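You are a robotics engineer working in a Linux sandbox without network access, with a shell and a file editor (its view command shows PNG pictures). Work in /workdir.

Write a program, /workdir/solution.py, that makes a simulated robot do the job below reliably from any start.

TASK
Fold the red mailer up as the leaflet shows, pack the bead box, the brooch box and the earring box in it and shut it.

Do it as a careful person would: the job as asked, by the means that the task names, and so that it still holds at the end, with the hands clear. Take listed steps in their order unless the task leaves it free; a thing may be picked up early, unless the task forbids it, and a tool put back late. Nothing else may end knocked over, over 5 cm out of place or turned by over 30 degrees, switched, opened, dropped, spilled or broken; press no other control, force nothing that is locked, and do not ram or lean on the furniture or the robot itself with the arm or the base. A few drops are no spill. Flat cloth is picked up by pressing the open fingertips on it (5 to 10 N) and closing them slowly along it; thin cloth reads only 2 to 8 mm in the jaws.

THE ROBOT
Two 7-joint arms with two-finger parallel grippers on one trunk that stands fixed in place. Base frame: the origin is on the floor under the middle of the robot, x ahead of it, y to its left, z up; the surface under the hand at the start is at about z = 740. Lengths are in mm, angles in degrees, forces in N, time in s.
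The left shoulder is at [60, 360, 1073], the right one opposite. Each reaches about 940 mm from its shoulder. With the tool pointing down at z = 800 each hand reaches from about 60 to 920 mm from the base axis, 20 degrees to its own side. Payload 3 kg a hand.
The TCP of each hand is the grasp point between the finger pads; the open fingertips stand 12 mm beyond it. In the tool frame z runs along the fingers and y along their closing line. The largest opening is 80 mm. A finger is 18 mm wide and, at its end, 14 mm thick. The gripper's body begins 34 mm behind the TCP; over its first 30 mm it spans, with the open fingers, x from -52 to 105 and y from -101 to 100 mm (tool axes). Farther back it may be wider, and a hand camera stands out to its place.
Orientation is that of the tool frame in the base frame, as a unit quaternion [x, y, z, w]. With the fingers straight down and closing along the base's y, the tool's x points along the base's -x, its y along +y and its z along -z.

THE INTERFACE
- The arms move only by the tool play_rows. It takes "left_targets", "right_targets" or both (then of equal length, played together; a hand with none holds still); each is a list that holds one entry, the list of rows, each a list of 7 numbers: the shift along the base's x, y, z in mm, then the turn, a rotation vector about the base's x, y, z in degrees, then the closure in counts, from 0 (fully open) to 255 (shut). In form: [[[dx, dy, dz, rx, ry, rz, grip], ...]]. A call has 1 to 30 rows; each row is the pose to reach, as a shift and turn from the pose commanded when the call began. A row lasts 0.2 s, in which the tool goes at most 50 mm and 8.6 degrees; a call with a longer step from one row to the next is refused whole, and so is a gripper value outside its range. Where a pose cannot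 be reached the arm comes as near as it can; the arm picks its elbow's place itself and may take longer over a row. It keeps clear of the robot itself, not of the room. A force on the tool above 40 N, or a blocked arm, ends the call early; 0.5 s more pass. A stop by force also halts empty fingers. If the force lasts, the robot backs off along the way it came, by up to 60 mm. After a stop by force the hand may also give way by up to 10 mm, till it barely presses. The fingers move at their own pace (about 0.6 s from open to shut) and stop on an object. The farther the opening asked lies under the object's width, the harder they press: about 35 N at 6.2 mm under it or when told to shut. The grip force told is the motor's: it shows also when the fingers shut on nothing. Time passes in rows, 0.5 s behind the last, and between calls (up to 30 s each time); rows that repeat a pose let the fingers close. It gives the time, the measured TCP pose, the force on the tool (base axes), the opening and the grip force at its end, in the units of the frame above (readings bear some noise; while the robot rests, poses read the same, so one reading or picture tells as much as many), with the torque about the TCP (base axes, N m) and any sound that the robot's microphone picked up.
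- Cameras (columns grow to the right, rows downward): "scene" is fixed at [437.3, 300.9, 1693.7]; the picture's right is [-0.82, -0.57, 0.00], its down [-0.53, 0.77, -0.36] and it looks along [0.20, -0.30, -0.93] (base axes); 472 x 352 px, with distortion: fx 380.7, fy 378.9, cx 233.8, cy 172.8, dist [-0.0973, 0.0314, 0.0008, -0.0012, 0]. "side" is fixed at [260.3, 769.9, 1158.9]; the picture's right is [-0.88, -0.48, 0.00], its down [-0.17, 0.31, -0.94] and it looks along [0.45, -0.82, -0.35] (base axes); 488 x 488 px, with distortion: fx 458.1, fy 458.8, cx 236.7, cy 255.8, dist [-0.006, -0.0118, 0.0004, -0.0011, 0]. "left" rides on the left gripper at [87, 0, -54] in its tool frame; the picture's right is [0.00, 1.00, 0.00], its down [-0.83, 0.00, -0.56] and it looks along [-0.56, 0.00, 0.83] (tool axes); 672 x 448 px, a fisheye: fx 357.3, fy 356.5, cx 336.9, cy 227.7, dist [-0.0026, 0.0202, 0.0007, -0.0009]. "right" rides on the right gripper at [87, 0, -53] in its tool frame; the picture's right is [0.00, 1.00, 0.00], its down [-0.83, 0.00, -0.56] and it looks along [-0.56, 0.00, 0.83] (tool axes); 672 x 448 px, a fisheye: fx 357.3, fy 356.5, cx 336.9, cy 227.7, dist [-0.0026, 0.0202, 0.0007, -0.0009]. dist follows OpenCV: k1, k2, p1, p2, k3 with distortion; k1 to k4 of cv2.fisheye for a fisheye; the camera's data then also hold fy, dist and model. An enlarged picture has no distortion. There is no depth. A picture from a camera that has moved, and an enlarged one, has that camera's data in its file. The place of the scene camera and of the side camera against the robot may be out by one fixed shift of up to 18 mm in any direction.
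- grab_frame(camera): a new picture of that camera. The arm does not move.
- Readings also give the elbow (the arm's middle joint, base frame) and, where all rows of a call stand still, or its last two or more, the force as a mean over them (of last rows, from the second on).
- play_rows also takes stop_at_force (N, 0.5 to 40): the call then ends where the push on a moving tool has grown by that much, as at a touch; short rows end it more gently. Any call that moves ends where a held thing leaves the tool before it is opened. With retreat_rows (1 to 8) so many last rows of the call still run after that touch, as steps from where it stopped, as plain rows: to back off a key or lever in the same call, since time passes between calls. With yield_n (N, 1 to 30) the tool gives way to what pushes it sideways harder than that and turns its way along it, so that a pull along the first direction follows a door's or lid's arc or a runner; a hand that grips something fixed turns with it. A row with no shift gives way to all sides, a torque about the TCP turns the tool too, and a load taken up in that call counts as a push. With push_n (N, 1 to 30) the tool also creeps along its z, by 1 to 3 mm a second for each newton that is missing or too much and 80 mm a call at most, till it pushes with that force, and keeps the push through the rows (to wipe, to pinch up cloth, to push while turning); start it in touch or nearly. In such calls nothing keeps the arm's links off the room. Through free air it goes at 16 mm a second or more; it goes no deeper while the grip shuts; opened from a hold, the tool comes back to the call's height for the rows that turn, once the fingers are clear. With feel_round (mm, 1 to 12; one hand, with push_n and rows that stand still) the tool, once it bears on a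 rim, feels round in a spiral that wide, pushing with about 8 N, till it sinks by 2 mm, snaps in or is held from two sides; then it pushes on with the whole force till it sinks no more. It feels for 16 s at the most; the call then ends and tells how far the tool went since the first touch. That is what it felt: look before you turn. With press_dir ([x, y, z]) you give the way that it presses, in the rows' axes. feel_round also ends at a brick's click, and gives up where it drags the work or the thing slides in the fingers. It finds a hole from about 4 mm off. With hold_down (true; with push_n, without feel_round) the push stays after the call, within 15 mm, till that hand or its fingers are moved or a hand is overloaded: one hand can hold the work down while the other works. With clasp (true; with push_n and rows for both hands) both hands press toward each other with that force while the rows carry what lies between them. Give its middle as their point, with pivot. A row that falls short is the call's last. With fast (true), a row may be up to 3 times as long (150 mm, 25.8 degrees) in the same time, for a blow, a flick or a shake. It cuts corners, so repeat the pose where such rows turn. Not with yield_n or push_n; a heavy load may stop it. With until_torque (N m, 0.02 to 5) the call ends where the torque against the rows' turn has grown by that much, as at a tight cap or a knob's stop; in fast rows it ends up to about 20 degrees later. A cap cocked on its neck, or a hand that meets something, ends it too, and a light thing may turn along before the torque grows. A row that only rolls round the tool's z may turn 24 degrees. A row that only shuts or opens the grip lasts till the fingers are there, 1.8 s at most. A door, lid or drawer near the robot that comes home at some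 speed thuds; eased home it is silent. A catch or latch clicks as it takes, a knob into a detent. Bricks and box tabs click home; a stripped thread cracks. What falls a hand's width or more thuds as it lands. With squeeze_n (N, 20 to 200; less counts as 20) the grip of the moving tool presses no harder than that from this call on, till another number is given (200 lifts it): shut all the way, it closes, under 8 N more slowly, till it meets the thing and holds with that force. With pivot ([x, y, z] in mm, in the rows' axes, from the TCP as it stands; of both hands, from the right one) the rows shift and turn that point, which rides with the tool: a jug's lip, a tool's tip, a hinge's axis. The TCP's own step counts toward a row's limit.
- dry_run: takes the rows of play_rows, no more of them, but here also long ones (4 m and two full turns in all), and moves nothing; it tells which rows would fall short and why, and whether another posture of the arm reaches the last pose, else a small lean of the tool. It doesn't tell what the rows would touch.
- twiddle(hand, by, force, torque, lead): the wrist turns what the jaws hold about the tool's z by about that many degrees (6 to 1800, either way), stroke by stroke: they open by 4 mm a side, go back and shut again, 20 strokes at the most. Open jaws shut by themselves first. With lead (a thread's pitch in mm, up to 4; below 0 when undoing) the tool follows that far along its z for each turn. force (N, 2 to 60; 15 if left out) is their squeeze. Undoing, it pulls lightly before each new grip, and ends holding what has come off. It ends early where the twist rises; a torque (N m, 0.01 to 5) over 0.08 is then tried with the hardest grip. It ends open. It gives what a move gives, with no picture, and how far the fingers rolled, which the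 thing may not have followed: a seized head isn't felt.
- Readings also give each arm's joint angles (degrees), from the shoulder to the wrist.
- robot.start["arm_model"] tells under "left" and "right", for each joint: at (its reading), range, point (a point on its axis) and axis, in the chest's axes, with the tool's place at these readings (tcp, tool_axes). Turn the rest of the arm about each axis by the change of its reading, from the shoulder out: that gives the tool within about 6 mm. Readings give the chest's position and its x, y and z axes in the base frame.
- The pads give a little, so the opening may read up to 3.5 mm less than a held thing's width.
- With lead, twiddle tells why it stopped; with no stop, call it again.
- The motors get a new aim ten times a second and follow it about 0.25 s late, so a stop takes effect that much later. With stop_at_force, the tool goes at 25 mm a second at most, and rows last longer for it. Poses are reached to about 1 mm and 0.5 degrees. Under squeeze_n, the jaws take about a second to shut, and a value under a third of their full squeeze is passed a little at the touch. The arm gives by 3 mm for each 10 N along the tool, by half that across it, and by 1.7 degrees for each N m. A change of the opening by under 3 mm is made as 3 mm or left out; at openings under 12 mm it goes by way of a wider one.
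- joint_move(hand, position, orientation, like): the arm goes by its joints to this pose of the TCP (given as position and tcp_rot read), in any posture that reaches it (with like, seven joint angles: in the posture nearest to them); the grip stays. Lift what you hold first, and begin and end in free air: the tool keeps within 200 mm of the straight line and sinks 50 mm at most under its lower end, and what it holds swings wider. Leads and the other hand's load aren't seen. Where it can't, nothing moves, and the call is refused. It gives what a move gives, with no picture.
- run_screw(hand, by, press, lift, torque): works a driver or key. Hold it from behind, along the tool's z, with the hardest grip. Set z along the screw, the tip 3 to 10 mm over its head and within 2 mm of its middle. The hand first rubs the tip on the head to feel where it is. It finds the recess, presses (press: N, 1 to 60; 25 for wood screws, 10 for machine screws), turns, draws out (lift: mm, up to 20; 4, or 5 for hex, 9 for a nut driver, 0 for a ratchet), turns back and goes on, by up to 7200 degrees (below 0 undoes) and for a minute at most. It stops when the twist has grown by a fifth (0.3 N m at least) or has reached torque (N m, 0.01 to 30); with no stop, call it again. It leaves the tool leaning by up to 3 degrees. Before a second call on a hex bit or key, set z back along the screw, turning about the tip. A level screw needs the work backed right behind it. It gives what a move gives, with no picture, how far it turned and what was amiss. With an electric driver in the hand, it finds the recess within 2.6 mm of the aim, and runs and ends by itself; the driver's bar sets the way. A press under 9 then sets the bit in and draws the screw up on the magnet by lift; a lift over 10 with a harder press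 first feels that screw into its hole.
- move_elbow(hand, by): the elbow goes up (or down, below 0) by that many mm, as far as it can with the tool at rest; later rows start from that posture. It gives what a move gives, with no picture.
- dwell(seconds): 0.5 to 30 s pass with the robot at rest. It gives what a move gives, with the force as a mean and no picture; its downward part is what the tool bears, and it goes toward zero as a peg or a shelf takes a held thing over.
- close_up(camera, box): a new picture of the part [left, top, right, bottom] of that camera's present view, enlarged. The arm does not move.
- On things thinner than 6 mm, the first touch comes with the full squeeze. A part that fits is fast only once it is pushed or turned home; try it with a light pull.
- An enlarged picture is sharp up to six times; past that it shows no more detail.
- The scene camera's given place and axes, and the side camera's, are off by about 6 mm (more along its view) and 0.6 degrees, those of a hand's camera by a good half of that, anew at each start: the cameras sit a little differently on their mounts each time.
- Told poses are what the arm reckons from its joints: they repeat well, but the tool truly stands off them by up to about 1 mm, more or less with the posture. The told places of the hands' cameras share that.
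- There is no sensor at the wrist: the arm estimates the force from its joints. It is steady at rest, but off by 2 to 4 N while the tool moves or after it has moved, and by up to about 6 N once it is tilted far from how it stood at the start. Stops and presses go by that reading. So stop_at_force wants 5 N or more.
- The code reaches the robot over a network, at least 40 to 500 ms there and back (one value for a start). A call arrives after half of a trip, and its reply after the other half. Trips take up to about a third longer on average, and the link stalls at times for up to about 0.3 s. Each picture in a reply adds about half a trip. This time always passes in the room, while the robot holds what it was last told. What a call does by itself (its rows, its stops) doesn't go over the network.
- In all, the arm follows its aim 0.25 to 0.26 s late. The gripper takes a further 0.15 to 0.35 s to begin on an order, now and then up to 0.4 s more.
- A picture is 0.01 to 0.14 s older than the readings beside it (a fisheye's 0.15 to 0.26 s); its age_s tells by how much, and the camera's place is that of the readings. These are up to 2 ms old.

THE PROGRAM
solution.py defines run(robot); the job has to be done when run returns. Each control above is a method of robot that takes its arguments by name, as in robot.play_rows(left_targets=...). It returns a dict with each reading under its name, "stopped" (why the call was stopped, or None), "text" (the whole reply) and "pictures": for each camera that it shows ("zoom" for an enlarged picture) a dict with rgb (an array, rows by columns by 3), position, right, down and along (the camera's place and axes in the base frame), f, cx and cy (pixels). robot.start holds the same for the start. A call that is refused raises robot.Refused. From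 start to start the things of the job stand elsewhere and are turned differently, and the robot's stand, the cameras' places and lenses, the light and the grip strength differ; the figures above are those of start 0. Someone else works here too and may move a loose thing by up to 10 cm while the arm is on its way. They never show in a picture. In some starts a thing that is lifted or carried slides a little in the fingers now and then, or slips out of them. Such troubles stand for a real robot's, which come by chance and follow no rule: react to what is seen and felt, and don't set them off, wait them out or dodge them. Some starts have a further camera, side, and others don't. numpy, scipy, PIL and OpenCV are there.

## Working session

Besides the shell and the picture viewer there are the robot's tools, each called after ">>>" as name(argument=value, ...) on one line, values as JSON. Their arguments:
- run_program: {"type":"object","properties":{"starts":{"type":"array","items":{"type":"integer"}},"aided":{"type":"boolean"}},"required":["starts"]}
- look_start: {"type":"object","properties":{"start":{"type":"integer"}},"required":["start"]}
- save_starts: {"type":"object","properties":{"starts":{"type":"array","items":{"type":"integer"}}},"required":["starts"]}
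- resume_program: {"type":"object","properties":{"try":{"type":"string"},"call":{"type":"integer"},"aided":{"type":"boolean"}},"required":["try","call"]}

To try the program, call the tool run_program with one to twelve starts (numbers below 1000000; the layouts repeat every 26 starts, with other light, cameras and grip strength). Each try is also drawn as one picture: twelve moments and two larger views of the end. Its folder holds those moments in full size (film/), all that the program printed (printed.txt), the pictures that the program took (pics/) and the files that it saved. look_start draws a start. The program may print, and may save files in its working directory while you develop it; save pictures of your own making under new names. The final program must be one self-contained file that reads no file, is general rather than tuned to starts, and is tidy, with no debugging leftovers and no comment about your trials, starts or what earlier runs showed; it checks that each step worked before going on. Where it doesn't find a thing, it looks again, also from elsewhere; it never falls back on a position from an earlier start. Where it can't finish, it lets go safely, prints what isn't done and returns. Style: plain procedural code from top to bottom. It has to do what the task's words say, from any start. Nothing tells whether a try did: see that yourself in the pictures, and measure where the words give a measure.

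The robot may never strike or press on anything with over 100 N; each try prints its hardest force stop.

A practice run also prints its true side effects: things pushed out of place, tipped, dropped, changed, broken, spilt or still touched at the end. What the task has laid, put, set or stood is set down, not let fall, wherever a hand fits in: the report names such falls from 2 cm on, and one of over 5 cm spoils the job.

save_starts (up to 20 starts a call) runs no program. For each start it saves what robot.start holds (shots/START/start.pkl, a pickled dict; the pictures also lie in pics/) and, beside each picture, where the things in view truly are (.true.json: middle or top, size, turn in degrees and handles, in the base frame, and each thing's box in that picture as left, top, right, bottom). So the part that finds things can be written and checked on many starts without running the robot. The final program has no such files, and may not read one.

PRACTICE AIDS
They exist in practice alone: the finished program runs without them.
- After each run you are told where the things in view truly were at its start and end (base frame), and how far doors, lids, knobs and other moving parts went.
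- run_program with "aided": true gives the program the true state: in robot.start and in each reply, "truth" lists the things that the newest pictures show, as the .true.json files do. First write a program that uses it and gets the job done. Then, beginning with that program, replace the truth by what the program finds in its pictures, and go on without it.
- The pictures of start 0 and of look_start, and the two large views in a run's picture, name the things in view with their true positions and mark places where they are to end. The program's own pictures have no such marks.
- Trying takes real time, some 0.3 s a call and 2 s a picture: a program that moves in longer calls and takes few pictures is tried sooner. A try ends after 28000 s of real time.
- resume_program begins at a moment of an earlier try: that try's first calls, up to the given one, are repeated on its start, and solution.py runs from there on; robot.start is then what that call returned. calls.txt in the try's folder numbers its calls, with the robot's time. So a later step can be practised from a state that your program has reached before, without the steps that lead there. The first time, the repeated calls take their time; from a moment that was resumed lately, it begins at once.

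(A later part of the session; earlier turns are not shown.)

```bash
cd /workdir; cat src/p4.py
```

```text
# ---------------------------------------------------------------- finding the blank

def survey():
    """Look over the table with both hands till the flat blank is found."""
    for x, y, lean in ((470, 0, 0), (520, -60, 10), (440, 60, -8)):
        axes = turn(V, -lean) @ DOWN
        views = [photograph(side, (vec(x, y - 30 - side * 200, 1070), axes, 80)) for side in NAME]
        place, quality = search_blank(views)
        if quality > 0.7:
            known.update(fit_mailer(views[1:], {**known, **place}, POSE_DOUBTS, (12, 6, 3))[0])
            return views
    raise Trouble('the flat mailer is not in sight')


def prying_side():
    """The hand that the blank's front edge is turned to."""
    return RIGHT if -55 < known['yaw'] < 90 else LEFT


def lifting_finger(v, h):
    """That hand upright and open, with the back of its leading finger at this place before the base."""
    return tips(vec(prying_side() * 35, v, h), -H, prying_side() * U, 80, V, 14)


def find_blank():
    """Find the blank, the table's height, the errors of both cameras and the way to the workplace."""
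    overviews, views = survey(), []
    boxes.update(find_boxes(overviews[0]))
    first = prying_side()
    move(-first, (vec(*STAND_BY[-first]), DOWN, 80), rough=True)
    travel(first, lifting_finger(-55, 20))
    require(move(first, lifting_finger(-55, -25), step=2, touch=7), 'the table is not where it should be')
    height = measured(first)[0][2] - 12 - CARD
    lift_off(first, 100 * H)
    for side in (first, -first):
        views += [photograph(side, eye_pose(side, in_room(15 * V), heading, 325, tilt), 250)
                  for heading, tilt in CALIBRATION_VIEWS[side]]
        if side == first:
            move(side, (vec(*STAND_BY[side]), DOWN, 80), rough=True)
    mounts = {key: doubt for side in NAME for key, doubt in zip(mount_keys(side), (3, 3, 5, 0.4, 0.4, 0.4))}
    state = fit_mailer(overviews + views, {**known, 'z': height}, {**POSE_DOUBTS, **mounts}, (16, 8, 4))[0]
    shares = [mailer_edges(view, state, 4)[4].mean() for view in overviews + views]
    require(min(shares) > 0.6, 'the pictures of the blank do not agree')
    known.update(state)
    map_table(overviews + views)
    known['workplace'] = choose_workplace()


# ---------------------------------------------------------------- the front and back walls

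def press_down(side, pose, give, load, unloaded):
    """Lower a hand from a pose that is just in touch till it bears that load; it gives so much for each N."""
    asked = 0
    for _ in range(7):
        asked += 0.9 * (load - (force(side)[2] - unloaded))
        move(side, shifted(pose, give * asked), step=2)
        if force(side)[2] - unloaded > load - 4:
            return
    raise Trouble('there is nothing to hold down')


def hold_flat(side, u, v, load, heading=0):
    """Hold the card down on the table with the open fingertips."""
    z, x = from_side(side, 53, heading)
    pose = tips(vec(u, v, CARD + 7 * cos(53)), z, x, 76)
    travel(side, shifted(pose, 30 * H))
    unloaded = force(side)[2]
    move(side, shifted(pose, 2 * H), step=10)
    press_down(side, pose, -0.15 * (H + z * z[2]), load, unloaded)


def on_wall(end, angle, r, u, behind=0):
    """The point r from the crease of the front wall (end -1) or the back wall (+1), and so far behind it."""
    return vec(u, end * (HALF_DEPTH + r * cos(angle) + behind * sin(angle)),
               CARD / 2 + r * sin(angle) - behind * cos(angle))


def front_grip(side, angle, u=60, lean=24, r=40, width=None):
    """The pose in which the hand of that side has the front wall, standing at that angle, in its jaws."""
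    down = V * cos(angle) - H * sin(angle)
    return tips(on_wall(-1, angle, r, side * u), down * cos(lean) - side * U * sin(lean), side * U, width)


def pinch_front(side, angle, u=60, lean=24, high=150):
    width = min(80, 56 + 1.5 * max(0, abs(angle - known['front']) - 18))
    travel(side, front_grip(side, angle, u, lean, 85, width), high=high)
    move(side, front_grip(side, angle, u, lean), step=15)
    jaws(side, 0)
    require(1.2 < opening(side) < 6, 'the front wall is not in the jaws')
    known['front'] = angle


def pry_front_up(side):
    """Press a fingertip against the front wall's edge and take the edge up along its arc."""
    travel(side, lifting_finger(-124, 6))
    move(side, lifting_finger(-124, 0.3), lifting_finger(-119, 0.3), step=2)
    unloaded = force(side)[1]
    for edge in range(-117, -105):
        move(side, lifting_finger(edge, 0.3))
        if unloaded - force(side)[1] > 6:
            break
    arc = (2, 4, 7, 10, 15, 20, 27, 34, 41, 48, 55, 62, 68)
    move(side, *[lifting_finger(edge + WALL * (1 - cos(a)) + a / 60, 0.3 + 62 * sin(a)) for a in arc], step=7)
    wait(4)
    move(side, lifting_finger(-100, 52), lifting_finger(-125, 55), lifting_finger(-125, 100), step=20)
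    known['front'] = 38


def carry_to_workplace(side):
    """Draw the mailer over the table by its front wall, which this hand holds."""
    origin, axes = mailer_frame()
    position, tool = axes.T @ (aim[side][0] - origin), axes.T @ aim[side][1]
    route = [(vec(x, y, known['z']) + turn(H, yaw) @ position, turn(H, yaw) @ tool, None)
             for x, y, yaw in choose_route()]
    lifted = [shifted(pose, 12 * H) for pose in [aim[side]] + route]
    move(side, *lifted, route[-1], step=15, swing=4, loaded=True)
    known.update(zip(('x', 'y', 'yaw'), known['workplace']))


def raise_back():
    """Hold the lid down and swing the base up over the back wall's crease, by the front wall."""
    grip, held_at = aim[LEFT], known['front']

    def swung(base, front=None):
        front = np.interp(base, (0, 30, 84), (CARRY_ANGLE, 42, 22)) if front is None else front
        return pivoted(pivoted(grip, on_wall(-1, 0, 0, 0), -U, front - held_at), on_wall(1, 0, 0, 0), -U, base)

    hold_flat(RIGHT, 62, 152, 20)
    move(LEFT, *map(swung, (6, 12, 20, 30, 40, 50, 60, 72, 84)), step=12, swing=5, loaded=True)
    wait(7)
    move(LEFT, *map(swung, (70, 58, 48)), step=12, swing=5, loaded=True)
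    lift_off(RIGHT, vec(150, 0, 30))
    move(LEFT, *[shifted(swung(base), 3 * H) for base in (35, 22, 10, 0)], swung(0, 75), swung(0, 90),
         step=12, swing=5, loaded=True)
    wait(3)
    move(LEFT, swung(0, CARRY_ANGLE), step=12, swing=5)
    known.update(front=48, back=40)


def let_go_of_front(side, width):
    jaws(side, width)
    position, axes, _ = aim[side]
    move(side, (position - 25 * axes[:, 2] + 55 * H, axes, None))


def pin_cloth(side, spot):
    """Put the shut fingers lightly on the cloth, so that it stays behind when the blank is drawn from under it."""
    axes = turn(V, -28) @ DOWN
    pose = (spot - 12 * axes[:, 2], axes, 0)
    travel(side, shifted(pose, 55 * H))
    unloaded = force(side)[2]
    move(side, pose, step=4, touch=7)
    press_down(side, (*measured(side), None), -0.3 * H, 11, unloaded)


def fetch_mailer(side):
    """Get the front wall up with this hand, and take the mailer to the workplace by it."""
    require(side == prying_side(), 'the mailer is not turned as it should be')
    heading = np.clip(known['yaw'], -98, -65 if side == LEFT else -92) - known['yaw']
    hold_flat(-side, -side * 50, 62, 27, heading)
    look(side, slack=15)
    if known['front'] < 25:
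        pry_front_up(side)
    pinch_front(side, CARRY_ANGLE, 35, 18, high=110)
    lift_off(-side, turn(H, -95 - known['yaw']) @ vec(-side * 130, 0, 120))
    spot = spot_on_cloth()
    if spot is None:
        move(-side, (vec(*STAND_BY[-side]), DOWN, None), rough=True)
        carry_to_workplace(side)
    else:
        pin_cloth(-side, spot)
        carry_to_workplace(side)
        lift_off(-side, 150 * H)


def start_folding():
    """Bring the mailer to the workplace, with its front wall in the left hand, and start the back wall's fold."""
    if known['back'] > 25:
        return
    if prying_side() == RIGHT:
        fetch_mailer(RIGHT)
        let_go_of_front(RIGHT, 80)
        look(RIGHT, 'front', slack=50)
    fetch_mailer(LEFT)
    look(RIGHT)
    raise_back()
    let_go_of_front(LEFT, 80)
    park(LEFT)
    look(RIGHT, 'back', 'front')
    require(known['back'] > 25, 'the back wall did not come up')


def bear_on_wall(load):
    """Press the over-folded wall down with the right hand and hold it, so that its crease sets."""
    pose, unloaded, lowered = aim[RIGHT], force(RIGHT)[2] - 3, 0
    for _ in range(5):
        lowered += np.clip(0.45 * (load - (force(RIGHT)[2] - unloaded)), 0, 5)
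        move(RIGHT, shifted(pose, -lowered * H), step=2)
        if force(RIGHT)[2] - unloaded > load - 2:
            break
    wait(8)


def overfold_back():
    """Push the back wall, with the lid on it, far past upright so that it springs back to about upright."""
    offset, axes = panel_poses(known)['tuck']
    _, v, h = in_mailer(offset + axes @ (272 * V))
    rest = np.degrees(np.arctan2(h, v - HALF_DEPTH)) + 3

    def at_edge(angle):
        return tips(on_wall(1, angle, 220 + 0.3 * (angle - rest), 15, CARD / 2) + vec(0, 9, -24), *from_top(10, -4), 0)

    def on_face(angle, r, lean):
        corner = vec(0, 6.5 * sin(angle - lean), -2 * cos(angle))
        return tips(on_wall(1, angle, r, 15, CARD / 2) + corner, *from_top(10, lean))

    travel(RIGHT, shifted(at_edge(rest), 18 * V), high=h + 42)
    pushes = ((85, 0), (100, 0), (115, 5), (128, 12), (139, 20))
    move(RIGHT, *map(at_edge, np.linspace(rest, max(rest, 72), 6)),
         *[on_face(angle, 200, lean) for angle, lean in pushes], step=14)
    move(RIGHT, *[on_face(angle, r, 22) for angle, r in ((137, 150), (134, 100), (132, 60), (134, 46), (139, 46))],
         step=12)
    bear_on_wall(15)
    way_back = ((134, 60, 22), (134, 150, 22), (130, 205, 12), (110, 205, 0), (90, 205, 0), (72, 205, 0), (72, 250, 0))
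    move(RIGHT, *[on_face(*place) for place in way_back], step=25)
    known['back'] = 84


def overfold_front():
    hand = from_top(12, -5)

    def at_edge(angle):
        return tips(on_wall(-1, angle, WALL, 30, CARD / 2) + vec(0, -9, -19), *hand)

    def on_face(angle, r):
        return tips(on_wall(-1, angle, r, 30, CARD / 2) + vec(0, -6.5 * sin(angle), -2 * cos(angle)), *hand)

    travel(RIGHT, tips(vec(30, -128, 18), *hand, 0), high=120)
    move(RIGHT, *map(at_edge, (48, 60, 72, 85)), *[on_face(angle, 44) for angle in (100, 112, 125, 138)], step=10)
    bear_on_wall(15)
    move(RIGHT, on_face(115, 50), on_face(80, 55), tips(vec(30, -100, 90), *hand), step=25)
    known['front'] = 83


def fold_ears(side):
    """Start each ear's fold near its foot, then push both far past square so that they stay turned in."""
    def one_ear(end, angle, clear=0):
        behind = CARD / 2 + clear
        point = vec(side * (85 + 45 * cos(angle) + behind * sin(angle)),
                    end * (52.5 - 45 * sin(angle) + behind * cos(angle)), 14)
        if end < 0:
            return tips(point, *from_side(side, 40), 0, V, 14)
        return tips(point, *from_side(side, 40), np.interp(angle, (0, 75), (70, 30)), V)

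    def between(u, width, h=30):
        return tips(vec(side * u, 0, h), *from_side(side, 24), width)

    def both_ears(angle, r, fingers):
        return between(85 + r * cos(angle) + 1.4 * sin(angle), 2 * (54 - r * sin(angle) + 1.4 * cos(angle)) - fingers)

    travel(side, shifted(one_ear(1, 0, 10), side * 50 * U), high=110)
    for end, angle in ((1, 72), (-1, 78)):
        move(side, shifted(one_ear(end, 0, 10), side * 50 * U), one_ear(end, 0, 10), step=30)
        move(side, *[one_ear(end, a) for a in np.linspace(0, angle, 6)], step=6)
        wait(2)
        move(side, one_ear(end, angle - 25, 2), one_ear(end, 25, 4), shifted(one_ear(end, 25, 4), side * 45 * U),
             step=15)
    move(side, between(155, 76), between(117, 76), step=15)
    move(side, *[both_ears(a, 40, 0) for a in (35, 45, 55, 65, 75, 90)],
         *[both_ears(a, 26, 28) for a in (105, 120, 135)], step=5)
    wait(8)
    move(side, both_ears(110, 26, 28), between(150, 20, 40), step=15)
    known.update({f'{NAME[side]} front ear': 79, f'{NAME[side]} back ear': 79, 'front': 74, 'back': 74})


def stand_ends_up(side):
    """With the other hand holding the far flap, stand the front and back walls up and turn these ears in."""
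    ears = f'{NAME[side]} front ear', f'{NAME[side]} back ear'
    hold_flat(-side, -side * 182, 0, 28)
    look(side, slack=15)
    if side == RIGHT:
        for wall, overfold in (('back', overfold_back), ('front', overfold_front)):
            if known[wall] < 68:
                overfold()
                look(RIGHT, wall)
                require(known[wall] > 68, f'the {wall} wall does not stay up')
    fold_ears(side)
    look(side, *ears)
    require(min(known[ear] for ear in ears) > 58, f'the {NAME[side]} ears do not stay in')
    park(side)
    lift_off(-side, 90 * H)


# ---------------------------------------------------------------- the side walls

def raise_flap(side):
    """The other hand heaves the mailer by its front wall; this one goes under the flap and folds it up."""
    def under(angle, r=105):
        point = vec(side * (HALF_WIDTH + r * cos(angle) + 5 * sin(angle)), -30,
                    CARD / 2 + r * sin(angle) - 7 * cos(angle))
        return tips(point, *from_side(side, np.interp(angle, (25, 45, 90), (32, 20, 25))))

    grip = aim[-side]
    travel(side, tips(vec(side * 262, -30, 45), *from_side(side, 32), 0))
    move(-side, shifted(pivoted(grip, 0 * H, -V, side * 11), 38 * H), step=15, swing=4, loaded=True)
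    move(side, under(27, 108), step=20)
    move(-side, grip, step=8, swing=3, loaded=True)
    move(side, *map(under, (35, 45, 60, 75, 85, 93)), step=14)
    wait(5)
    move(side, under(70), under(48, 115), under(42, 165), step=25)
    known[f'{NAME[side]} wall'] = 46


def nudge_back_wall(side):
    """Push the back wall upright once more, so that its ear lies low enough for the flap to roll over it."""
    def behind(angle, r=198):
        return tips(on_wall(1, angle, r, side * 45, CARD / 2) + 9 * V, *from_top(side * 25), 0)

    travel(side, behind(62, 205), high=260)
    move(side, behind(70), behind(80), behind(89), behind(80), behind(78, 245), step=14)
    move(side, tips(vec(side * 200, -14, 260), *from_top(side * 25)))


def straddle(side, h, width, u=90.6, lean=0):
    """The hand over the side wall, with the pad of its outer finger against the wall's outside."""
    return tips(vec(side * u, -14, h), *from_top(side * lean), width, side * U)


def roll_flap(side):
    """Push the flap upright and roll it over the ears, till it hangs down inside between the jaws."""
    def pushing(u, h, width):
        return tips(vec(side * u, -14, h), *from_top(side * 45), width, -side * U, 14)

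    top, inner = f'{NAME[side]} wall top', f'{NAME[side]} inner wall'
    if known[top] < 20:
        poses = [pushing(200, 70, 0), pushing(165, 75, 0), pushing(130, 92, 10), pushing(105, 100, 30),
                 pushing(86, 102, 50), pushing(66, 96, 55)]
< truncated lines 340-382 >
...re(known[wall] > 30, f'the {NAME[side]} flap did not come up')
    if known['back'] < 82:
        nudge_back_wall(side)
    roll_flap(side)
    clicked = seat_tab(side)
    move(side, tips(vec(side * 85, -14, 25), *from_top(), 30), tips(vec(side * 85, -14, 76), *from_top()),
         tips(vec(side * 180, -14, 100), *from_top(side * 25)))
    if clicked:
        known.update({wall: 90, top: 85, inner: 95, 'back': 88})
        known.update({f'{NAME[side]} front ear': 89, f'{NAME[side]} back ear': 89})
    park(side)
    let_go_of_front(-side, 36)
    park(-side)
    look(side, wall)
    require(clicked and known[wall] > 82, f'the {NAME[side]} wall did not lock')


# ---------------------------------------------------------------- packing

def heading_to(point):
    return np.degrees(np.arctan2(point[1] - 360, point[0] - 60))


def search_box(name):
    """Look for a box where it was last seen, and then over the table. Tells whether it was found."""
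    places = [(box_frame(boxes.pop(name))[0], 260)] if name in boxes else []
    places += [(vec(x, y, known['z']), 400) for x, y in ((640, 170), (760, 90), (520, 260), (520, 40), (680, 320))]
    for target, distance in places:
        boxes.update(find_boxes(photograph(LEFT, eye_pose(LEFT, target, heading_to(target) / 2, distance, 25))))
        if name in boxes:
            return True
    return False


def box_grip(box):
    """A pose within reach with the jaws across the box's short side and the hand clear of other things."""
    centre = box_frame(box)[0]
    length, width = BOX_SIZE[box['name']]
    others = [box_frame(other)[0] for other in boxes.values() if other['name'] != box['name']]
    choices = []
    for roll in wrapped(box['yaw'] + np.arange(0, 360, 90 if length == width else 180) + 80) - 80:
        for pitch in (0, 10, -10, 20, -20, 30, 38):
            axes = turn(H, roll) @ turn(V, pitch) @ DOWN
            position = centre - 9 * axes[:, 2]
            fingers = centre + np.outer((-1, 1), axes[:, 1]) * (width / 2 + 16)
            body = in_mailer(position + vec((0, 101, -50), (0, -101, -50), (100, 0, -50)) @ axes.T)
            cost = abs(pitch) + 0.08 * abs(roll) + 50 * (abs(roll - ROLL_MIDDLE[LEFT]) > 155)
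            cost += 3 * max(0, 20 - min(spare_reach(LEFT, position - back * axes[:, 2], axes[:, 2]) for back in (0, 60)))
            cost += sum(3 * max(0, 42 - np.linalg.norm(fingers - other, axis=1).min()) for other in others)
            cost += 100 * np.any((np.abs(body[:, 0]) < 150) & (np.abs(body[:, 1]) < 95))
            choices.append((cost, position, axes))
    _, position, axes = min(choices, key=lambda choice: choice[0])
    return position, axes, width + 16


def pick_up_box(name):
    """Take a box with the left hand. Gives the box's corners in the tool's frame."""
    for _ in range(3):
        position, axes, width = box_grip(boxes[name])
        seen = find_boxes(photograph(LEFT, (position - 60 * axes[:, 2], axes, 80), high=130))
        require(name in seen, f'the {name} is no longer where it was')
        shift = np.linalg.norm(box_frame(seen[name])[0] - box_frame(boxes[name])[0])
        boxes.update(seen)
        if shift < 12:
            break
    position, axes, width = grip = box_grip(boxes[name])
    move(LEFT, shifted(grip, 22 * H))
    move(LEFT, shifted(grip, -14 * H), step=3, touch=7)
    position = measured(LEFT)[0]
    require(position[2] < grip[0][2] + 2, f'the fingers landed on something beside the {name}')
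    centre = vec(*box_frame(boxes[name])[0][:2], position[2] + 12 * axes[2, 2] - 7 * abs(axes[2, 0]) + BOX_HEIGHT / 2)
    position = position + 4 * H
    move(LEFT, (position, axes, None))
    jaws(LEFT, 0)
    require(abs(opening(LEFT) + 1 - BOX_SIZE[name][1]) < 4, f'the {name} is not in the jaws')
    half = vec(*BOX_SIZE[name], BOX_HEIGHT) / 2
    level = np.column_stack([np.cross(axes[:, 1], H), axes[:, 1], H])
    corners = np.array([half * (x, y, z) for x in (-1, 1) for y in (-1, 1) for z in (-1, 1)]) @ level.T
    return (corners + centre - position) @ axes


def set_box_in(name, corners):
    """Set the held box down in its place in the row. The hand leans at the ends to clear the side walls."""
    end, width = BOX_PLACE[name], BOX_SIZE[name][1]
    hand = from_top(-15 * end)
    around_tips = (corners - 12 * H) @ tool_axes(*hand).T
    u = end * (62.5 - width / 2) if end else -sum(BOX_PLACE[other] * BOX_SIZE[other][1] for other in BOX_SIZE) / 2
    v = -4
    lowest = max(CARD + 0.5 - around_tips[:, 2].min(), 12 if end else 21.5)
    crossing = RIM + 14 - around_tips[:, 2].min()
    move(LEFT, shifted(aim[LEFT], 20 * H), step=15, loaded=True)
    travel(LEFT, tips(vec(-245, -20, crossing), *hand), tips(vec(u - 4 * end, v, crossing), *hand),
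           high=crossing + 12, step=30, loaded=True)
    move(LEFT, tips(vec(u - 3 * end, v, lowest + 24), *hand), step=12, loaded=True)
    goal = tips(vec(u, v, lowest), *hand)
    move(LEFT, goal, step=4, touch=8, loaded=True)
    require(opening(LEFT) > width - 6, f'the {name} has left the jaws')
    require(measured(LEFT)[0][2] < goal[0][2] + 10, f'something is in the way of the {name}')
    jaws(LEFT, width + 6)
    move(LEFT, tips(vec(u - 3 * end, v, 45), *hand), tips(vec(u - 5 * end, v, 100), *hand), step=15)


def area_inside():
    """How much of the mailer's floor is covered with things, as the left hand sees it from above."""
    view = photograph(LEFT, tips(vec(-20, -15, 165), *from_top(-10), 80), high=170)
    park(LEFT)
    foreign, seen = from_above(view, 'foreign', CARD + BOX_HEIGHT)
    u, v, _ = np.moveaxis(in_mailer(np.dstack([MAP_X, MAP_Y, MAP_X])), -1, 0)
    covered = cv2.morphologyEx(np.uint8((foreign > 0) & seen), cv2.MORPH_CLOSE, np.ones((3, 3)))
    return covered[(np.abs(u) < 78) & (np.abs(v) < 46)].sum() * CELL ** 2


def put_box_back(grip):
    """Set a box that is still in the jaws down where it was taken from."""
    if 30 < opening(LEFT) < 50 and latest['left_grasp_force'] > 5:
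        travel(LEFT, shifted(grip, 20 * H), high=170, step=25)
        move(LEFT, shifted(grip, -3 * H), step=3, touch=7)


def pack_box(name):
    if search_box(name):
        corners = pick_up_box(name)
        grip = aim[LEFT]
        try:
            set_box_in(name, corners)
        except Trouble:
            put_box_back(grip)
            raise
        del boxes[name]
    area = area_inside()
    require(area - known['packed area'] > 0.5 * np.prod(BOX_SIZE[name]), f'the {name} is not seen in the mailer')
    known['packed area'] = area


# ---------------------------------------------------------------- the lid

def with_lid(pose):
    """A pose that is meant for an upright lid, moved with the lid as it really stands."""
    pose = pivoted(pose, vec(0, HALF_DEPTH, HINGE), U, known['back'] + known['lid'] - 90)
    return shifted(pose, WALL * cos(known['back']) * V)


def on_tuck(lid, tuck, r, outside=0):
    """The point r along the tuck and so far outside it, with the lid and the tuck at these angles."""
    return vec(0, HALF_DEPTH - LID * sin(lid) - r * sin(lid + tuck) + outside * cos(lid + tuck),
               HINGE + LID * cos(lid) + r * cos(lid + tuck) + outside * sin(lid + tuck))


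def crease_tuck():
    """Bend the tuck forward. It must keep some spring, to bear on the front wall when the lid is shut."""
    def grip(angle, back=0, width=None):
        point = on_tuck(0, angle, 31 + back * cos(55)) - U * (46 + back * sin(55))
        return with_lid(tips(point, (V * sin(angle) - H * cos(angle)) * cos(55) + U * sin(55),
                             H * cos(angle) - V * sin(angle), width))

    start = known['tuck']
    travel(LEFT, grip(start, 55, 64), high=240)
    move(LEFT, grip(start), step=15)
    jaws(LEFT, 0)
    require(1.2 < opening(LEFT) < 6, 'the tuck is not in the jaws')
    move(LEFT, *map(grip, np.linspace(start, 80, 9)), step=8, swing=5)
    wait(4)
    move(LEFT, *map(grip, (70, 60, 50, 44)), step=8, swing=5)
    jaws(LEFT, 30)
    move(LEFT, grip(44, 60))
    known['tuck'] = 44


def fold_wing(side):
    """Push a wing of the lid square, then squeeze it nearly flat on the lid so that it stays turned in."""
    hand = from_side(side, 6)

    def pushing(angle, clear=0):
        behind = CARD / 2 + clear
        point = vec(side * (77 + 43 * cos(angle) + behind * sin(angle)),
                    HALF_DEPTH - 43 * sin(angle) + behind * cos(angle), 128)
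        return with_lid(tips(point, *hand, 0, -V, 14))

    def around(u, before, behind):
        return with_lid(tips(vec(side * u, HALF_DEPTH + (behind - before) / 2, 128), *hand, before + behind))

    travel(side, shifted(pushing(0, 14), side * 45 * U), high=130)
    move(side, pushing(0, 14), step=20)
    move(side, *map(pushing, (0, 10, 20, 32, 45, 60, 75, 90)), step=6)
    squeeze = [(78.5, 34, 24)] * 3 + [(70, 34, 20), (64, 34, 8), (55, 32, 3), (48, 24, 1.4)] + [(45, 11.6, 1.4)] * 2
    move(side, *[around(*place) for place in squeeze], step=5)
    wait(8)
    move(side, around(48, 24, 4), around(55, 34, 8), around(85, 34, 8), around(150, 34, 8), step=12)
    known[f'{NAME[side]} wing'] = 97


def prepare_lid():
    """While the right hand holds the front wall, the left one creases the tuck and the left wing."""
    if known['tuck'] > 30 and known['left wing'] > 86:
        return
    look(LEFT)
    park(LEFT)
    pinch_front(RIGHT, 90)
    look(LEFT)
    if known['tuck'] < 30:
        crease_tuck()
    if known['left wing'] < 86:
        fold_wing(LEFT)
    look(LEFT, 'tuck', 'left wing')
    require(known['tuck'] > 30, 'the tuck does not stay bent')
    require(known['left wing'] > 86, 'the left wing does not stay in')
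    park(LEFT)
    jaws(RIGHT, 30)
    move(RIGHT, front_grip(RIGHT, 90, r=74), shifted(front_grip(RIGHT, 90, r=74), vec(30, -70, 10)))
    park(RIGHT)


def hold_left_wall():
    pose = tips(vec(-82, 0, RIM + 9), *from_side(LEFT, 8), 56)
    travel(LEFT, shifted(pose, vec(-53, 0, 6)), high=130)
    move(LEFT, shifted(pose, 4 * H), step=12)
    press_down(LEFT, pose, -0.27 * H, 24, force(LEFT)[2])


def span(front_pad, tilt, width):
    """The right hand from above with its jaws along v, tilted toward the front, and its front pad at that point."""
    across = V * cos(tilt) + H * sin(tilt)
    return tips(front_pad + across * width / 2, V * sin(tilt) - H * cos(tilt), U, width)


def lead_tuck_in():
    """Span the tuck and the lid with the jaws, and lead the tuck in behind the front wall."""
    hinge, slant = vec(0, HALF_DEPTH, HINGE), known['back'] + known['lid'] - 90

    def leading(lid, tuck, r, tilt, gap):
        lid, tilt = max(lid, slant), min(30, tilt + max(0, slant - lid))
        point = on_tuck(lid, tuck, r, CARD / 2)
        width = (CARD / 2 + gap - (point - hinge) @ (V * cos(lid) + H * sin(lid))) / cos(lid - tilt)
        return span(point, tilt, min(width, 76))

    def easing(lid, r, low, width):
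        point = hinge + r * (H * cos(lid) - V * sin(lid)) + CARD / 2 * (V * cos(lid) + H * sin(lid))
        tilt = np.degrees(np.arcsin((point[2] - low) / width))
        return span(point - width * (V * cos(tilt) + H * sin(tilt)), tilt, width)

    travel(RIGHT, leading(0, 21, 62, 0, 42), high=240)
    for place in ((0, 34, 40, 0, 41), (0, 64, 37, 0, 30), (0, 90, 36, 0, 27), (0, 107, 36.5, 0, 27),
                  (5, 112, 35, 0, 12), (15, 115, 35, 4, 2), (30, 115, 35, 10, 0), (45, 115, 35, 16, 0),
                  (55, 114, 35, 20, 0), (63, 112, 35, 20, 0)):
        move(RIGHT, leading(*place), step=7)
    for place in ((67, 53, 72, 60), (75, 55, 70, 62), (83, 58, 68, 62)):
        move(RIGHT, easing(*place), step=5)
    lift_off(LEFT, vec(-80, 0, 2))


def press_lid_home():
    move(RIGHT, span(vec(0, -66, 67), 0, 62), span(vec(0, -66, 65), 0, 62), step=3)
    wait(4)
    move(RIGHT, span(vec(0, -66, 72), 0, 62), step=3)
    move(RIGHT, span(vec(0, -66, 150), 0, 62))
    known.update({'lid': 90, 'tuck': 89})


def shut_mailer():
    """While the left hand holds the left wall, the right one creases the right wing and shuts the lid."""
    if known['lid'] < 20:
        prepare_lid()
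    if known['lid'] < 70:
        hold_left_wall()
        look(RIGHT, 'lid', slack=12)
        if known['right wing'] < 86:
            fold_wing(RIGHT)
            look(RIGHT, 'right wing')
            require(known['right wing'] > 86, 'the right wing does not stay in')
        lead_tuck_in()
    else:
        travel(RIGHT, span(vec(0, -66, 105), 0, 62))
    press_lid_home()
    park(LEFT)
    look(RIGHT, 'lid')
    park(RIGHT)
    require(known['lid'] > 86, 'the lid does not stay shut')


# ---------------------------------------------------------------- the job

def recover():
    """After a trouble: let go, see how the mailer stands now, and bring it back if it has left the workplace."""
    back_off()
    if 'workplace' not in known:
        return
    look_afresh()
    strayed = np.abs(vec(known['x'], known['y'], known['yaw']) - known['workplace']) > (22, 25, 6)
    if strayed.any() and known['back'] > 25 and known['right wing'] < 30:
        side = RIGHT if known['left wing'] > 30 else prying_side()
        pinch_front(side, max(CARRY_ANGLE, known['front']), *((60, 24) if known['back'] > 60 else (35, 18)))
        carry_to_workplace(side)
        let_go_of_front(side, 40)
        park(side)
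        look(-side, 'front')
        park(-side)


def achieve(step, *arguments):
    """Do a step, up to four times. Tells whether it worked."""
    for attempt in range(4):
        try:
            if attempt:
                recover()
            step(*arguments)
            return True
        except (Trouble, robot.Refused) as trouble:
            print(f'Trouble: {trouble}.')
    return False


def begin(given_robot):
    global robot
    robot = given_robot
    latest.update(robot.start, **{'busy hand': LEFT})
    aim.update({side: (*measured(side), opening(side)) for side in NAME})
    boxes.clear()
    known.clear()
    known.update(dict.fromkeys(CREASES + mount_keys(LEFT) + mount_keys(RIGHT) + ['x', 'y', 'packed area'], 0.0))
    known.update(yaw=-90.0, z=TABLE)


def run(given_robot):
    begin(given_robot)
    steps = [('finding the mailer', find_blank),
             ('starting the front and back walls', start_folding),
             ('the front and back walls and the right ears', stand_ends_up, RIGHT),
             ('the left ears', stand_ends_up, LEFT),
             ('the right wall', build_side_wall, RIGHT),
             ('the left wall', build_side_wall, LEFT),
             *[(f'packing the {name}', pack_box, name) for name in BOX_PLACE],
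             ('shutting the lid', shut_mailer)]
    while steps and achieve(*steps[0][1:]):
        steps.pop(0)
    if steps:
        try:
            back_off()
        except (Trouble, robot.Refused) as trouble:
            print(f'Trouble while letting go: {trouble}.')
        print('Not done: ' + '; '.join(step[0] for step in steps) + '.')
    else:
        print('The mailer is folded, packed and shut.')
```

```bash
cd /workdir; sed -n 335,386p src/p4.py; cd dev; cat go.sh mk.py; cat w0.py; cat w2.py; cat m1.py
```

```text
    top, inner = f'{NAME[side]} wall top', f'{NAME[side]} inner wall'
    if known[top] < 20:
        poses = [pushing(200, 70, 0), pushing(165, 75, 0), pushing(130, 92, 10), pushing(105, 100, 30),
                 pushing(86, 102, 50), pushing(66, 96, 55)]
    else:
        poses = [straddle(side, h, 60, u, 45) for u, h in ((170, 36), (134, 40), (115, 46))]
    travel(side, poses[0])
    for pose in poses[1:] + [straddle(side, 50, 52, 94, 45), straddle(side, 46, 50, lean=35),
                             straddle(side, 46, 46, lean=18), straddle(side, 46, 44), straddle(side, 27, 40)]:
        move(side, pose, step=10, swing=5)
    known.update({top: 47, inner: 54})


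def seat_tab(side):
    """Squeeze the inner wall's tab along the floor to its slot, and press it in with the palm while the jaws work.

    Tells whether it clicked home."""
    def astride(h, width):
        return [straddle(side, h, width, 85.6 + width / 2)] * 2

    sounds.clear()
    for deep in (11.5, 10, 9):
        for width in (26, 15, 7):
            move(side, *[straddle(side, 27, width)] * 2, step=3)
        move(side, *astride(27, 13), step=3)
        for width in (13, 7, 17, 12, 7, 13):
            move(side, *astride(deep, width), step=3, touch=36)
            if sounds:
                return True
        move(side, *astride(27, 13), step=3)
    return False


def build_side_wall(side):
    """While the other hand holds the front wall upright, roll this side's flap into a double wall."""
    wall, top, inner = (f'{NAME[side]} {part}' for part in ('wall', 'wall top', 'inner wall'))
    if known[wall] > 82 and known[inner] > 82:
        return
    look(side)
    park(side)
    pinch_front(-side, min(90, known['front'] + 14))
    move(-side, front_grip(-side, 90), step=8, swing=5, loaded=True)
    known['front'] = 90
    if known[wall] < 30:
        raise_flap(side)
        look(side, wall)
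        require(known[wall] > 30, f'the {NAME[side]} flap did not come up')
    if known['back'] < 82:
        nudge_back_wall(side)
    roll_flap(side)
    clicked = seat_tab(side)
cd /workdir/dev; python mk.py "$@" watch=pry_front_up,carry_to_workplace,raise_back,overfold_back,overfold_front,fold_ears,raise_flap,nudge_back_wall,roll_flap,set_box_in,crease_tuck,fold_wing,lead_tuck_in,press_lid_home; grep -c . ../solution.py; date
"""mk.py [w1] [until=N] [from=runs/xxx/ckNN_CCC.txt] [watch=a,b] | final"""
import sys,glob
a=dict((x.split('=')+[''])[:2] for x in sys.argv[1:]); s=''.join(open(f).read() for f in sorted(glob.glob('/workdir/src/p*.py')))
if 'final' not in a:
    s+=f"\nRESUME={open(a['from']).read()!r}\n" if 'from' in a else "\nRESUME=''\n"
    s+=f"UNTIL={a.get('until',99)}\nWATCH={[w for w in a.get('watch','').split(',') if w]}\n"+open('/workdir/dev/w0.py').read()
    for k in a:
        if k[0]=='w' and k[1:].isdigit(): s+=open(f'/workdir/dev/{k}.py').read()
open('/workdir/solution.py','w').write(s); compile(s,'s','exec')


# ================================================================ dev wrapper
import pickle, zlib, base64, sys, time
def log(*a):
    with open('log.txt','a') as f: print(*a,file=f)
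def tname(n): return {'front':'front wall','back':'back wall','tuck':'tuck flap'}.get(n,re.sub(r'(left|right) wall$',r'\1 outer wall',n).replace(' wing',' lid wing'))
AB={'front':'F','back':'B','lid':'lid','tuck':'tuck'}
for _s,_S in(('left','L'),('right','R')):
    for _n,_k in(('front ear','fe'),('back ear','be'),('wall','o'),('wall top','t'),('inner wall','i'),('wing','w')): AB[_s+' '+_n]=_S+_k
LIMIT=(850,1260)
DEV={'calls':0,'T':{},'n':0,'cams':{}}
class Proxy:
    def __init__(s,r): s.r=r; s.start=r.start; s.Refused=r.Refused
    def __getattr__(s,name):
        def call(**k):
            DEV['calls']+=1
            if not DEV.get('over') and (DEV['calls']>LIMIT[0] or latest.get('clock',0)>LIMIT[1]): DEV['over']=1; log('GUARD'); raise StopIteration
            try: r=getattr(s.r,name)(**k)
            except s.r.Refused as e: log('  REFUSED',name,str(e)[:200]); raise
            if 'truth' in r: DEV['T']={t['name'].replace('red mailer ',''):t for t in r['truth']}
            extra=[l for l in r['text'].split('\n') if not l.startswith(('clock','left_','right_','chest','left joints','right joints','stops so far'))]
            if name=='play_rows' and extra and 'as much as was asked' not in extra[0]:
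                f=sys._getframe(2); log(f"  ! c{DEV['calls']} t{r['clock']:.0f} {f.f_code.co_name}<{f.f_back.f_code.co_name}",' '.join(extra)[:200])
            return r
        return call
def true_state():
    T=DEV['T']; m=T.get('red mailer'); s={n:T[tname(n)]['now'] for n in CREASES if tname(n) in T}
    if m is None: return s
    src=[[0,0]]; dst=[m['centre'][:2]]
    for n,p in(('front wall',(0,-51.5)),('back wall',(0,51.5)),('left outer wall',(-88.3,0)),('right outer wall',(88.3,0))):
        if n in T: src.append(p); dst.append(T[n]['pivot'][:2])
    src=np.array(src,float); dst=np.array(dst,float); a=src-src.mean(0); b=dst-dst.mean(0); yaw=m['yaw']
    if len(src)>=4: yaw+=np.clip(wrapped(np.degrees(np.arctan2((a[:,0]*b[:,1]-a[:,1]*b[:,0]).sum(),(a*b).sum()))-yaw),-0.5,0.5)
    c=dst.mean(0)-turn(H,yaw)[:2,:2]@src.mean(0); return dict(s,x=c[0],y=c[1],yaw=yaw)
def describe(s):
    o=''
    if 'x' in s: d=in_mailer(vec(s['x'],s['y'],0)); o=f"M{d[0]:.1f},{d[1]:.1f},{wrapped(s['yaw']-known['yaw']):.1f} "
    return o+' '.join(f"{AB[n]}={s[n]:.0f}" for n in CREASES if abs(s.get(n,0))>3.5)
def snap():
    if 'truth' not in robot.start: return {}
    if not DEV['cams']: DEV['cams']=robot.grab_frame(camera='scene')['pictures']['scene']
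    c=DEV['cams']; d=in_room(vec(0,20,40))-c['position']; z=d@c['along']; x,y=c['cx']+c['f']*(d@c['right'])/z,c['cy']+c['f']*(d@c['down'])/z; r=c['f']*200/z; h,w=c['rgb'].shape[:2]
    robot.close_up(camera='scene',box=[int(max(0,x-r)),int(max(0,y-r)),int(min(w,x+r)),int(min(h,y+r))]); return true_state()
def st(tag): log(f"  {tag} c{DEV['calls']} t{latest['clock']:.0f}",describe(snap()))
def keep(tag,view,truth,**more):
    DEV['n']+=1; pic={k:view[k] for k in('rgb','position','right','down','along','f','fy','cx','cy','dist')}
    pickle.dump(dict(pic=pic,side=view['side'],truth=truth,T=DEV['T'],known={k:v for k,v in known.items() if k!='maps'},aim=dict(aim),**more),open(f"v{DEV['calls']:04d}_{tag}.pkl",'wb'))
def checkpoint(i):
    k=dict(known)
    if 'maps' in k: k['maps']=[np.int16(np.clip(m,-999,999)) for m in k['maps']]
    open(f"ck{i:02d}_{DEV['calls']}.txt",'w').write(base64.b64encode(zlib.compress(pickle.dumps((i,DEV['calls'],k,dict(aim),dict(boxes))))).decode())
_achieve,_begin,_run,_find_boxes,_area_inside,_find_blank=achieve,begin,run,find_boxes,area_inside,find_blank
def begin(r):
    _begin(r) if not RESUME else None
    if RESUME:
        global robot
        robot=r; latest.update(r.start); DEV['from'],DEV['calls'],k,a,b=pickle.loads(zlib.decompress(base64.b64decode(RESUME)))
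        if 'maps' in k: k['maps']=[np.float32(m) for m in k['maps']]
        known.update(k); aim.update(a); boxes.update(b)
        if 'left_position' not in latest or 'right_position' not in latest: wait(0.5)
def achieve(step,*arguments):
    i=DEV['step']=DEV.get('step',-1)+1
    if i<DEV.get('from',0): return True
    if i>=UNTIL: raise StopIteration
    checkpoint(i); log(f"{i} {step.__name__} {arguments} c{DEV['calls']} t{latest.get('clock',0):.0f}")
    def logged(*a):
        try: step(*a)
        except Trouble as t: log('  TROUBLE',t); st('trouble'); raise
    return _achieve(logged,*arguments)
def find_boxes(view):
    b=_find_boxes(view); T=DEV['T']; keep('boxes',view,{})
    log('  boxes',' '.join(f"{n[:2]}:q{x['quality']:.2f}"+(f",{x['x']-T[n]['centre'][0]:.1f},{x['y']-T[n]['centre'][1]:.1f},{wrapped(x['yaw']-T[n]['yaw'],90):.0f}" if n in T else '') for n,x in b.items())); return b
def area_inside():
    a=_area_inside(); T=DEV['T']; log('  area',a,' '.join(f"{n[:2]}:{np.round(in_mailer(vec(*T[n]['centre'])),1).tolist()}y{wrapped(T[n]['yaw']-known['yaw'],180):.0f}" for n in BOX_SIZE if n in T),describe(true_state())); return a
def find_blank():
    _find_blank(); st('blank'); log('  z',round(known['z'],1),'at',np.round([known['x'],known['y'],known['yaw']]),'work',known['workplace'],'mounts',np.round([known[k] for s in NAME for k in mount_keys(s)],1).tolist())
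def watched(f):
    def g(*a,**k):
        r=f(*a,**k); st(f.__name__); return r
    return g
for _n in WATCH: globals()[_n]=watched(globals()[_n])
def run(r):
    try: _run(Proxy(r))
    except StopIteration: checkpoint(DEV['step'])
    except Exception:
        import traceback; log(traceback.format_exc())
    st('end'); log('cpu',round(time.process_time()))
# live vision, logged against the truth
RESCUE=True
_read_mailer,_recover=read_mailer,recover
def read_mailer(views,creases):
    t=true_state(); T=DEV['T']; t={**snap(),**t}; DEV['T']={**DEV['T'],**T}
    for v in views: keep('look' if len(views)==1 else 'two'+NAME[v['side']],v,t,creases=creases)
    s,share=_read_mailer(views,creases)
    log(f"  look {''.join(NAME[v['side']][0] for v in views)} {','.join(AB[n] for n in creases[:4])} c{DEV['calls']} t{latest['clock']:.0f}",describe(t or s))
    e=(vec(s['x']-t['x'],s['y']-t['y'],0))@turn(H,s['yaw']) if 'x' in t else None
    log(f"       saw {share:.2f}",f"err {e[0]:.1f},{e[1]:.1f},{wrapped(s['yaw']-t['yaw']):.1f}" if e is not None else '',' '.join(f"{AB[n]}={s[n]:.0f}/{t[n]:.0f}" for n in CREASES if n in t and abs(s[n]-t[n])>3.5))
    if e is not None and RESCUE and (np.linalg.norm(e)>5 or abs(wrapped(s['yaw']-t['yaw']))>2.5 or share<0.6 or any(abs(s[n]-t[n])>(9 if 'ear' not in n else 20) for n in set(creases)|{'back','front','lid'} if n in t)):
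        log('  VISION WRONG'); return {**s,**t},0.9
    return s,share
def recover():
    log('  recover')
    try: _recover()
    except Trouble as t: log('  TROUBLE in recover',t); raise
def reading(side): return f"{np.round(in_mailer(measured(side)[0]+12*measured(side)[1][:,2]),1).tolist()} F{np.round(force(side)).astype(int).tolist()} w{opening(side):.1f} g{latest[NAME[side]+'_grasp_force']:.0f}"
from vu import *
import json
def views_of(d):
    out=[]
    for f in sorted(glob.glob(d+'/pics/0[0-2][0-9]_[lr]*.json')):
        n=int(f.split('/')[-1][:3])
        if n==0 or 'true' in f: continue
        j=json.load(open(f)); j['rgb']=cv2.imread(f[:-5]+'.png')[...,::-1]
        j={k:(np.array(x) if isinstance(x,list) else x) for k,x in j.items()}
        out.append(make_view(LEFT if 'left' in f else RIGHT,j,(vec(0,0,5000),np.eye(3),0)))
    return out[:7]
def truth(n):
    th={}
    for f in glob.glob(f'/workdir/shots/{n%26}/pics/*.true.json'):
        j=json.load(open(f)); th.update({t['name']:t for t in (j if isinstance(j,list) else j.get('things',[]))})
    return th
def setup(n,views=None):
    th=truth(n); known.clear(); known.update(dict.fromkeys(CREASES+mount_keys(LEFT)+mount_keys(RIGHT),0.)); m=th['red mailer']; known.update(z=740.,x=m['centre'][0],y=m['centre'][1],yaw=m['yaw'])
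    boxes.clear(); boxes.update({k:dict(name=k,x=th[k]['centre'][0],y=th[k]['centre'][1],z=754.,yaw=th[k]['yaw']) for k in BOX_SIZE if k in th})
    ds=[d for d in sorted(glob.glob('/workdir/runs/0[23][0-9]_start*')) if int(d.split('start')[1])%26==n and int(d.split('/')[-1][:3])>=28]
    if ds: views=views_of(ds[-1])
    else:
        d=pickle.load(open(f'/workdir/shots/{n}/start.pkl','rb')); views=[make_view(s,d['pictures'][NAME[s]],(vec(0,0,5000),np.eye(3),0)) for s in NAME]
    map_table(views); known['workplace']=choose_workplace(); return views,th
if __name__=='__main__':
    I=[]
    for n in map(int,sys.argv[1:]):
        views,th=setup(n); t0=time.time(); route=choose_route(); spot=spot_on_cloth(); print(n,len(views),route[[7,-1]].round().tolist(),spot,round(time.time()-t0,1))
        im=np.zeros(MAP_X.shape+(3,),np.float32); c_=np.zeros(MAP_X.shape)
        for v in views: c,seen=from_above(v,'colour'); im+=c*seen[...,None]; c_+=seen
        im=np.uint8(im/np.maximum(c_,1)[...,None])[...,::-1].copy()
        for m,col in zip(('to edge','to things','to cloth'),((255,255,0),(255,0,255),(255,0,0))): cv2.drawContours(im,cv2.findContours(np.uint8(known[m]<0),cv2.RETR_LIST,1)[0],-1,col)
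        for c,col in((route[7],(0,160,0)),(route[-1],(0,255,255))):
            for p in PANELS.values(): cv2.polylines(im,[np.int32(to_cells(np.array(p[3])@turn(H,c[2])[:2,:2].T+c[:2]))],True,col)
        if spot is not None: cv2.circle(im,np.int32(to_cells(spot)).tolist(),4,(0,0,0),-1)
        im=im[15:285,40:400][::-1,::-1].copy(); cv2.putText(im,str(n),(3,16),0,0.6,(0,255,255),2); I.append(im)
    sheet(I,4)
```

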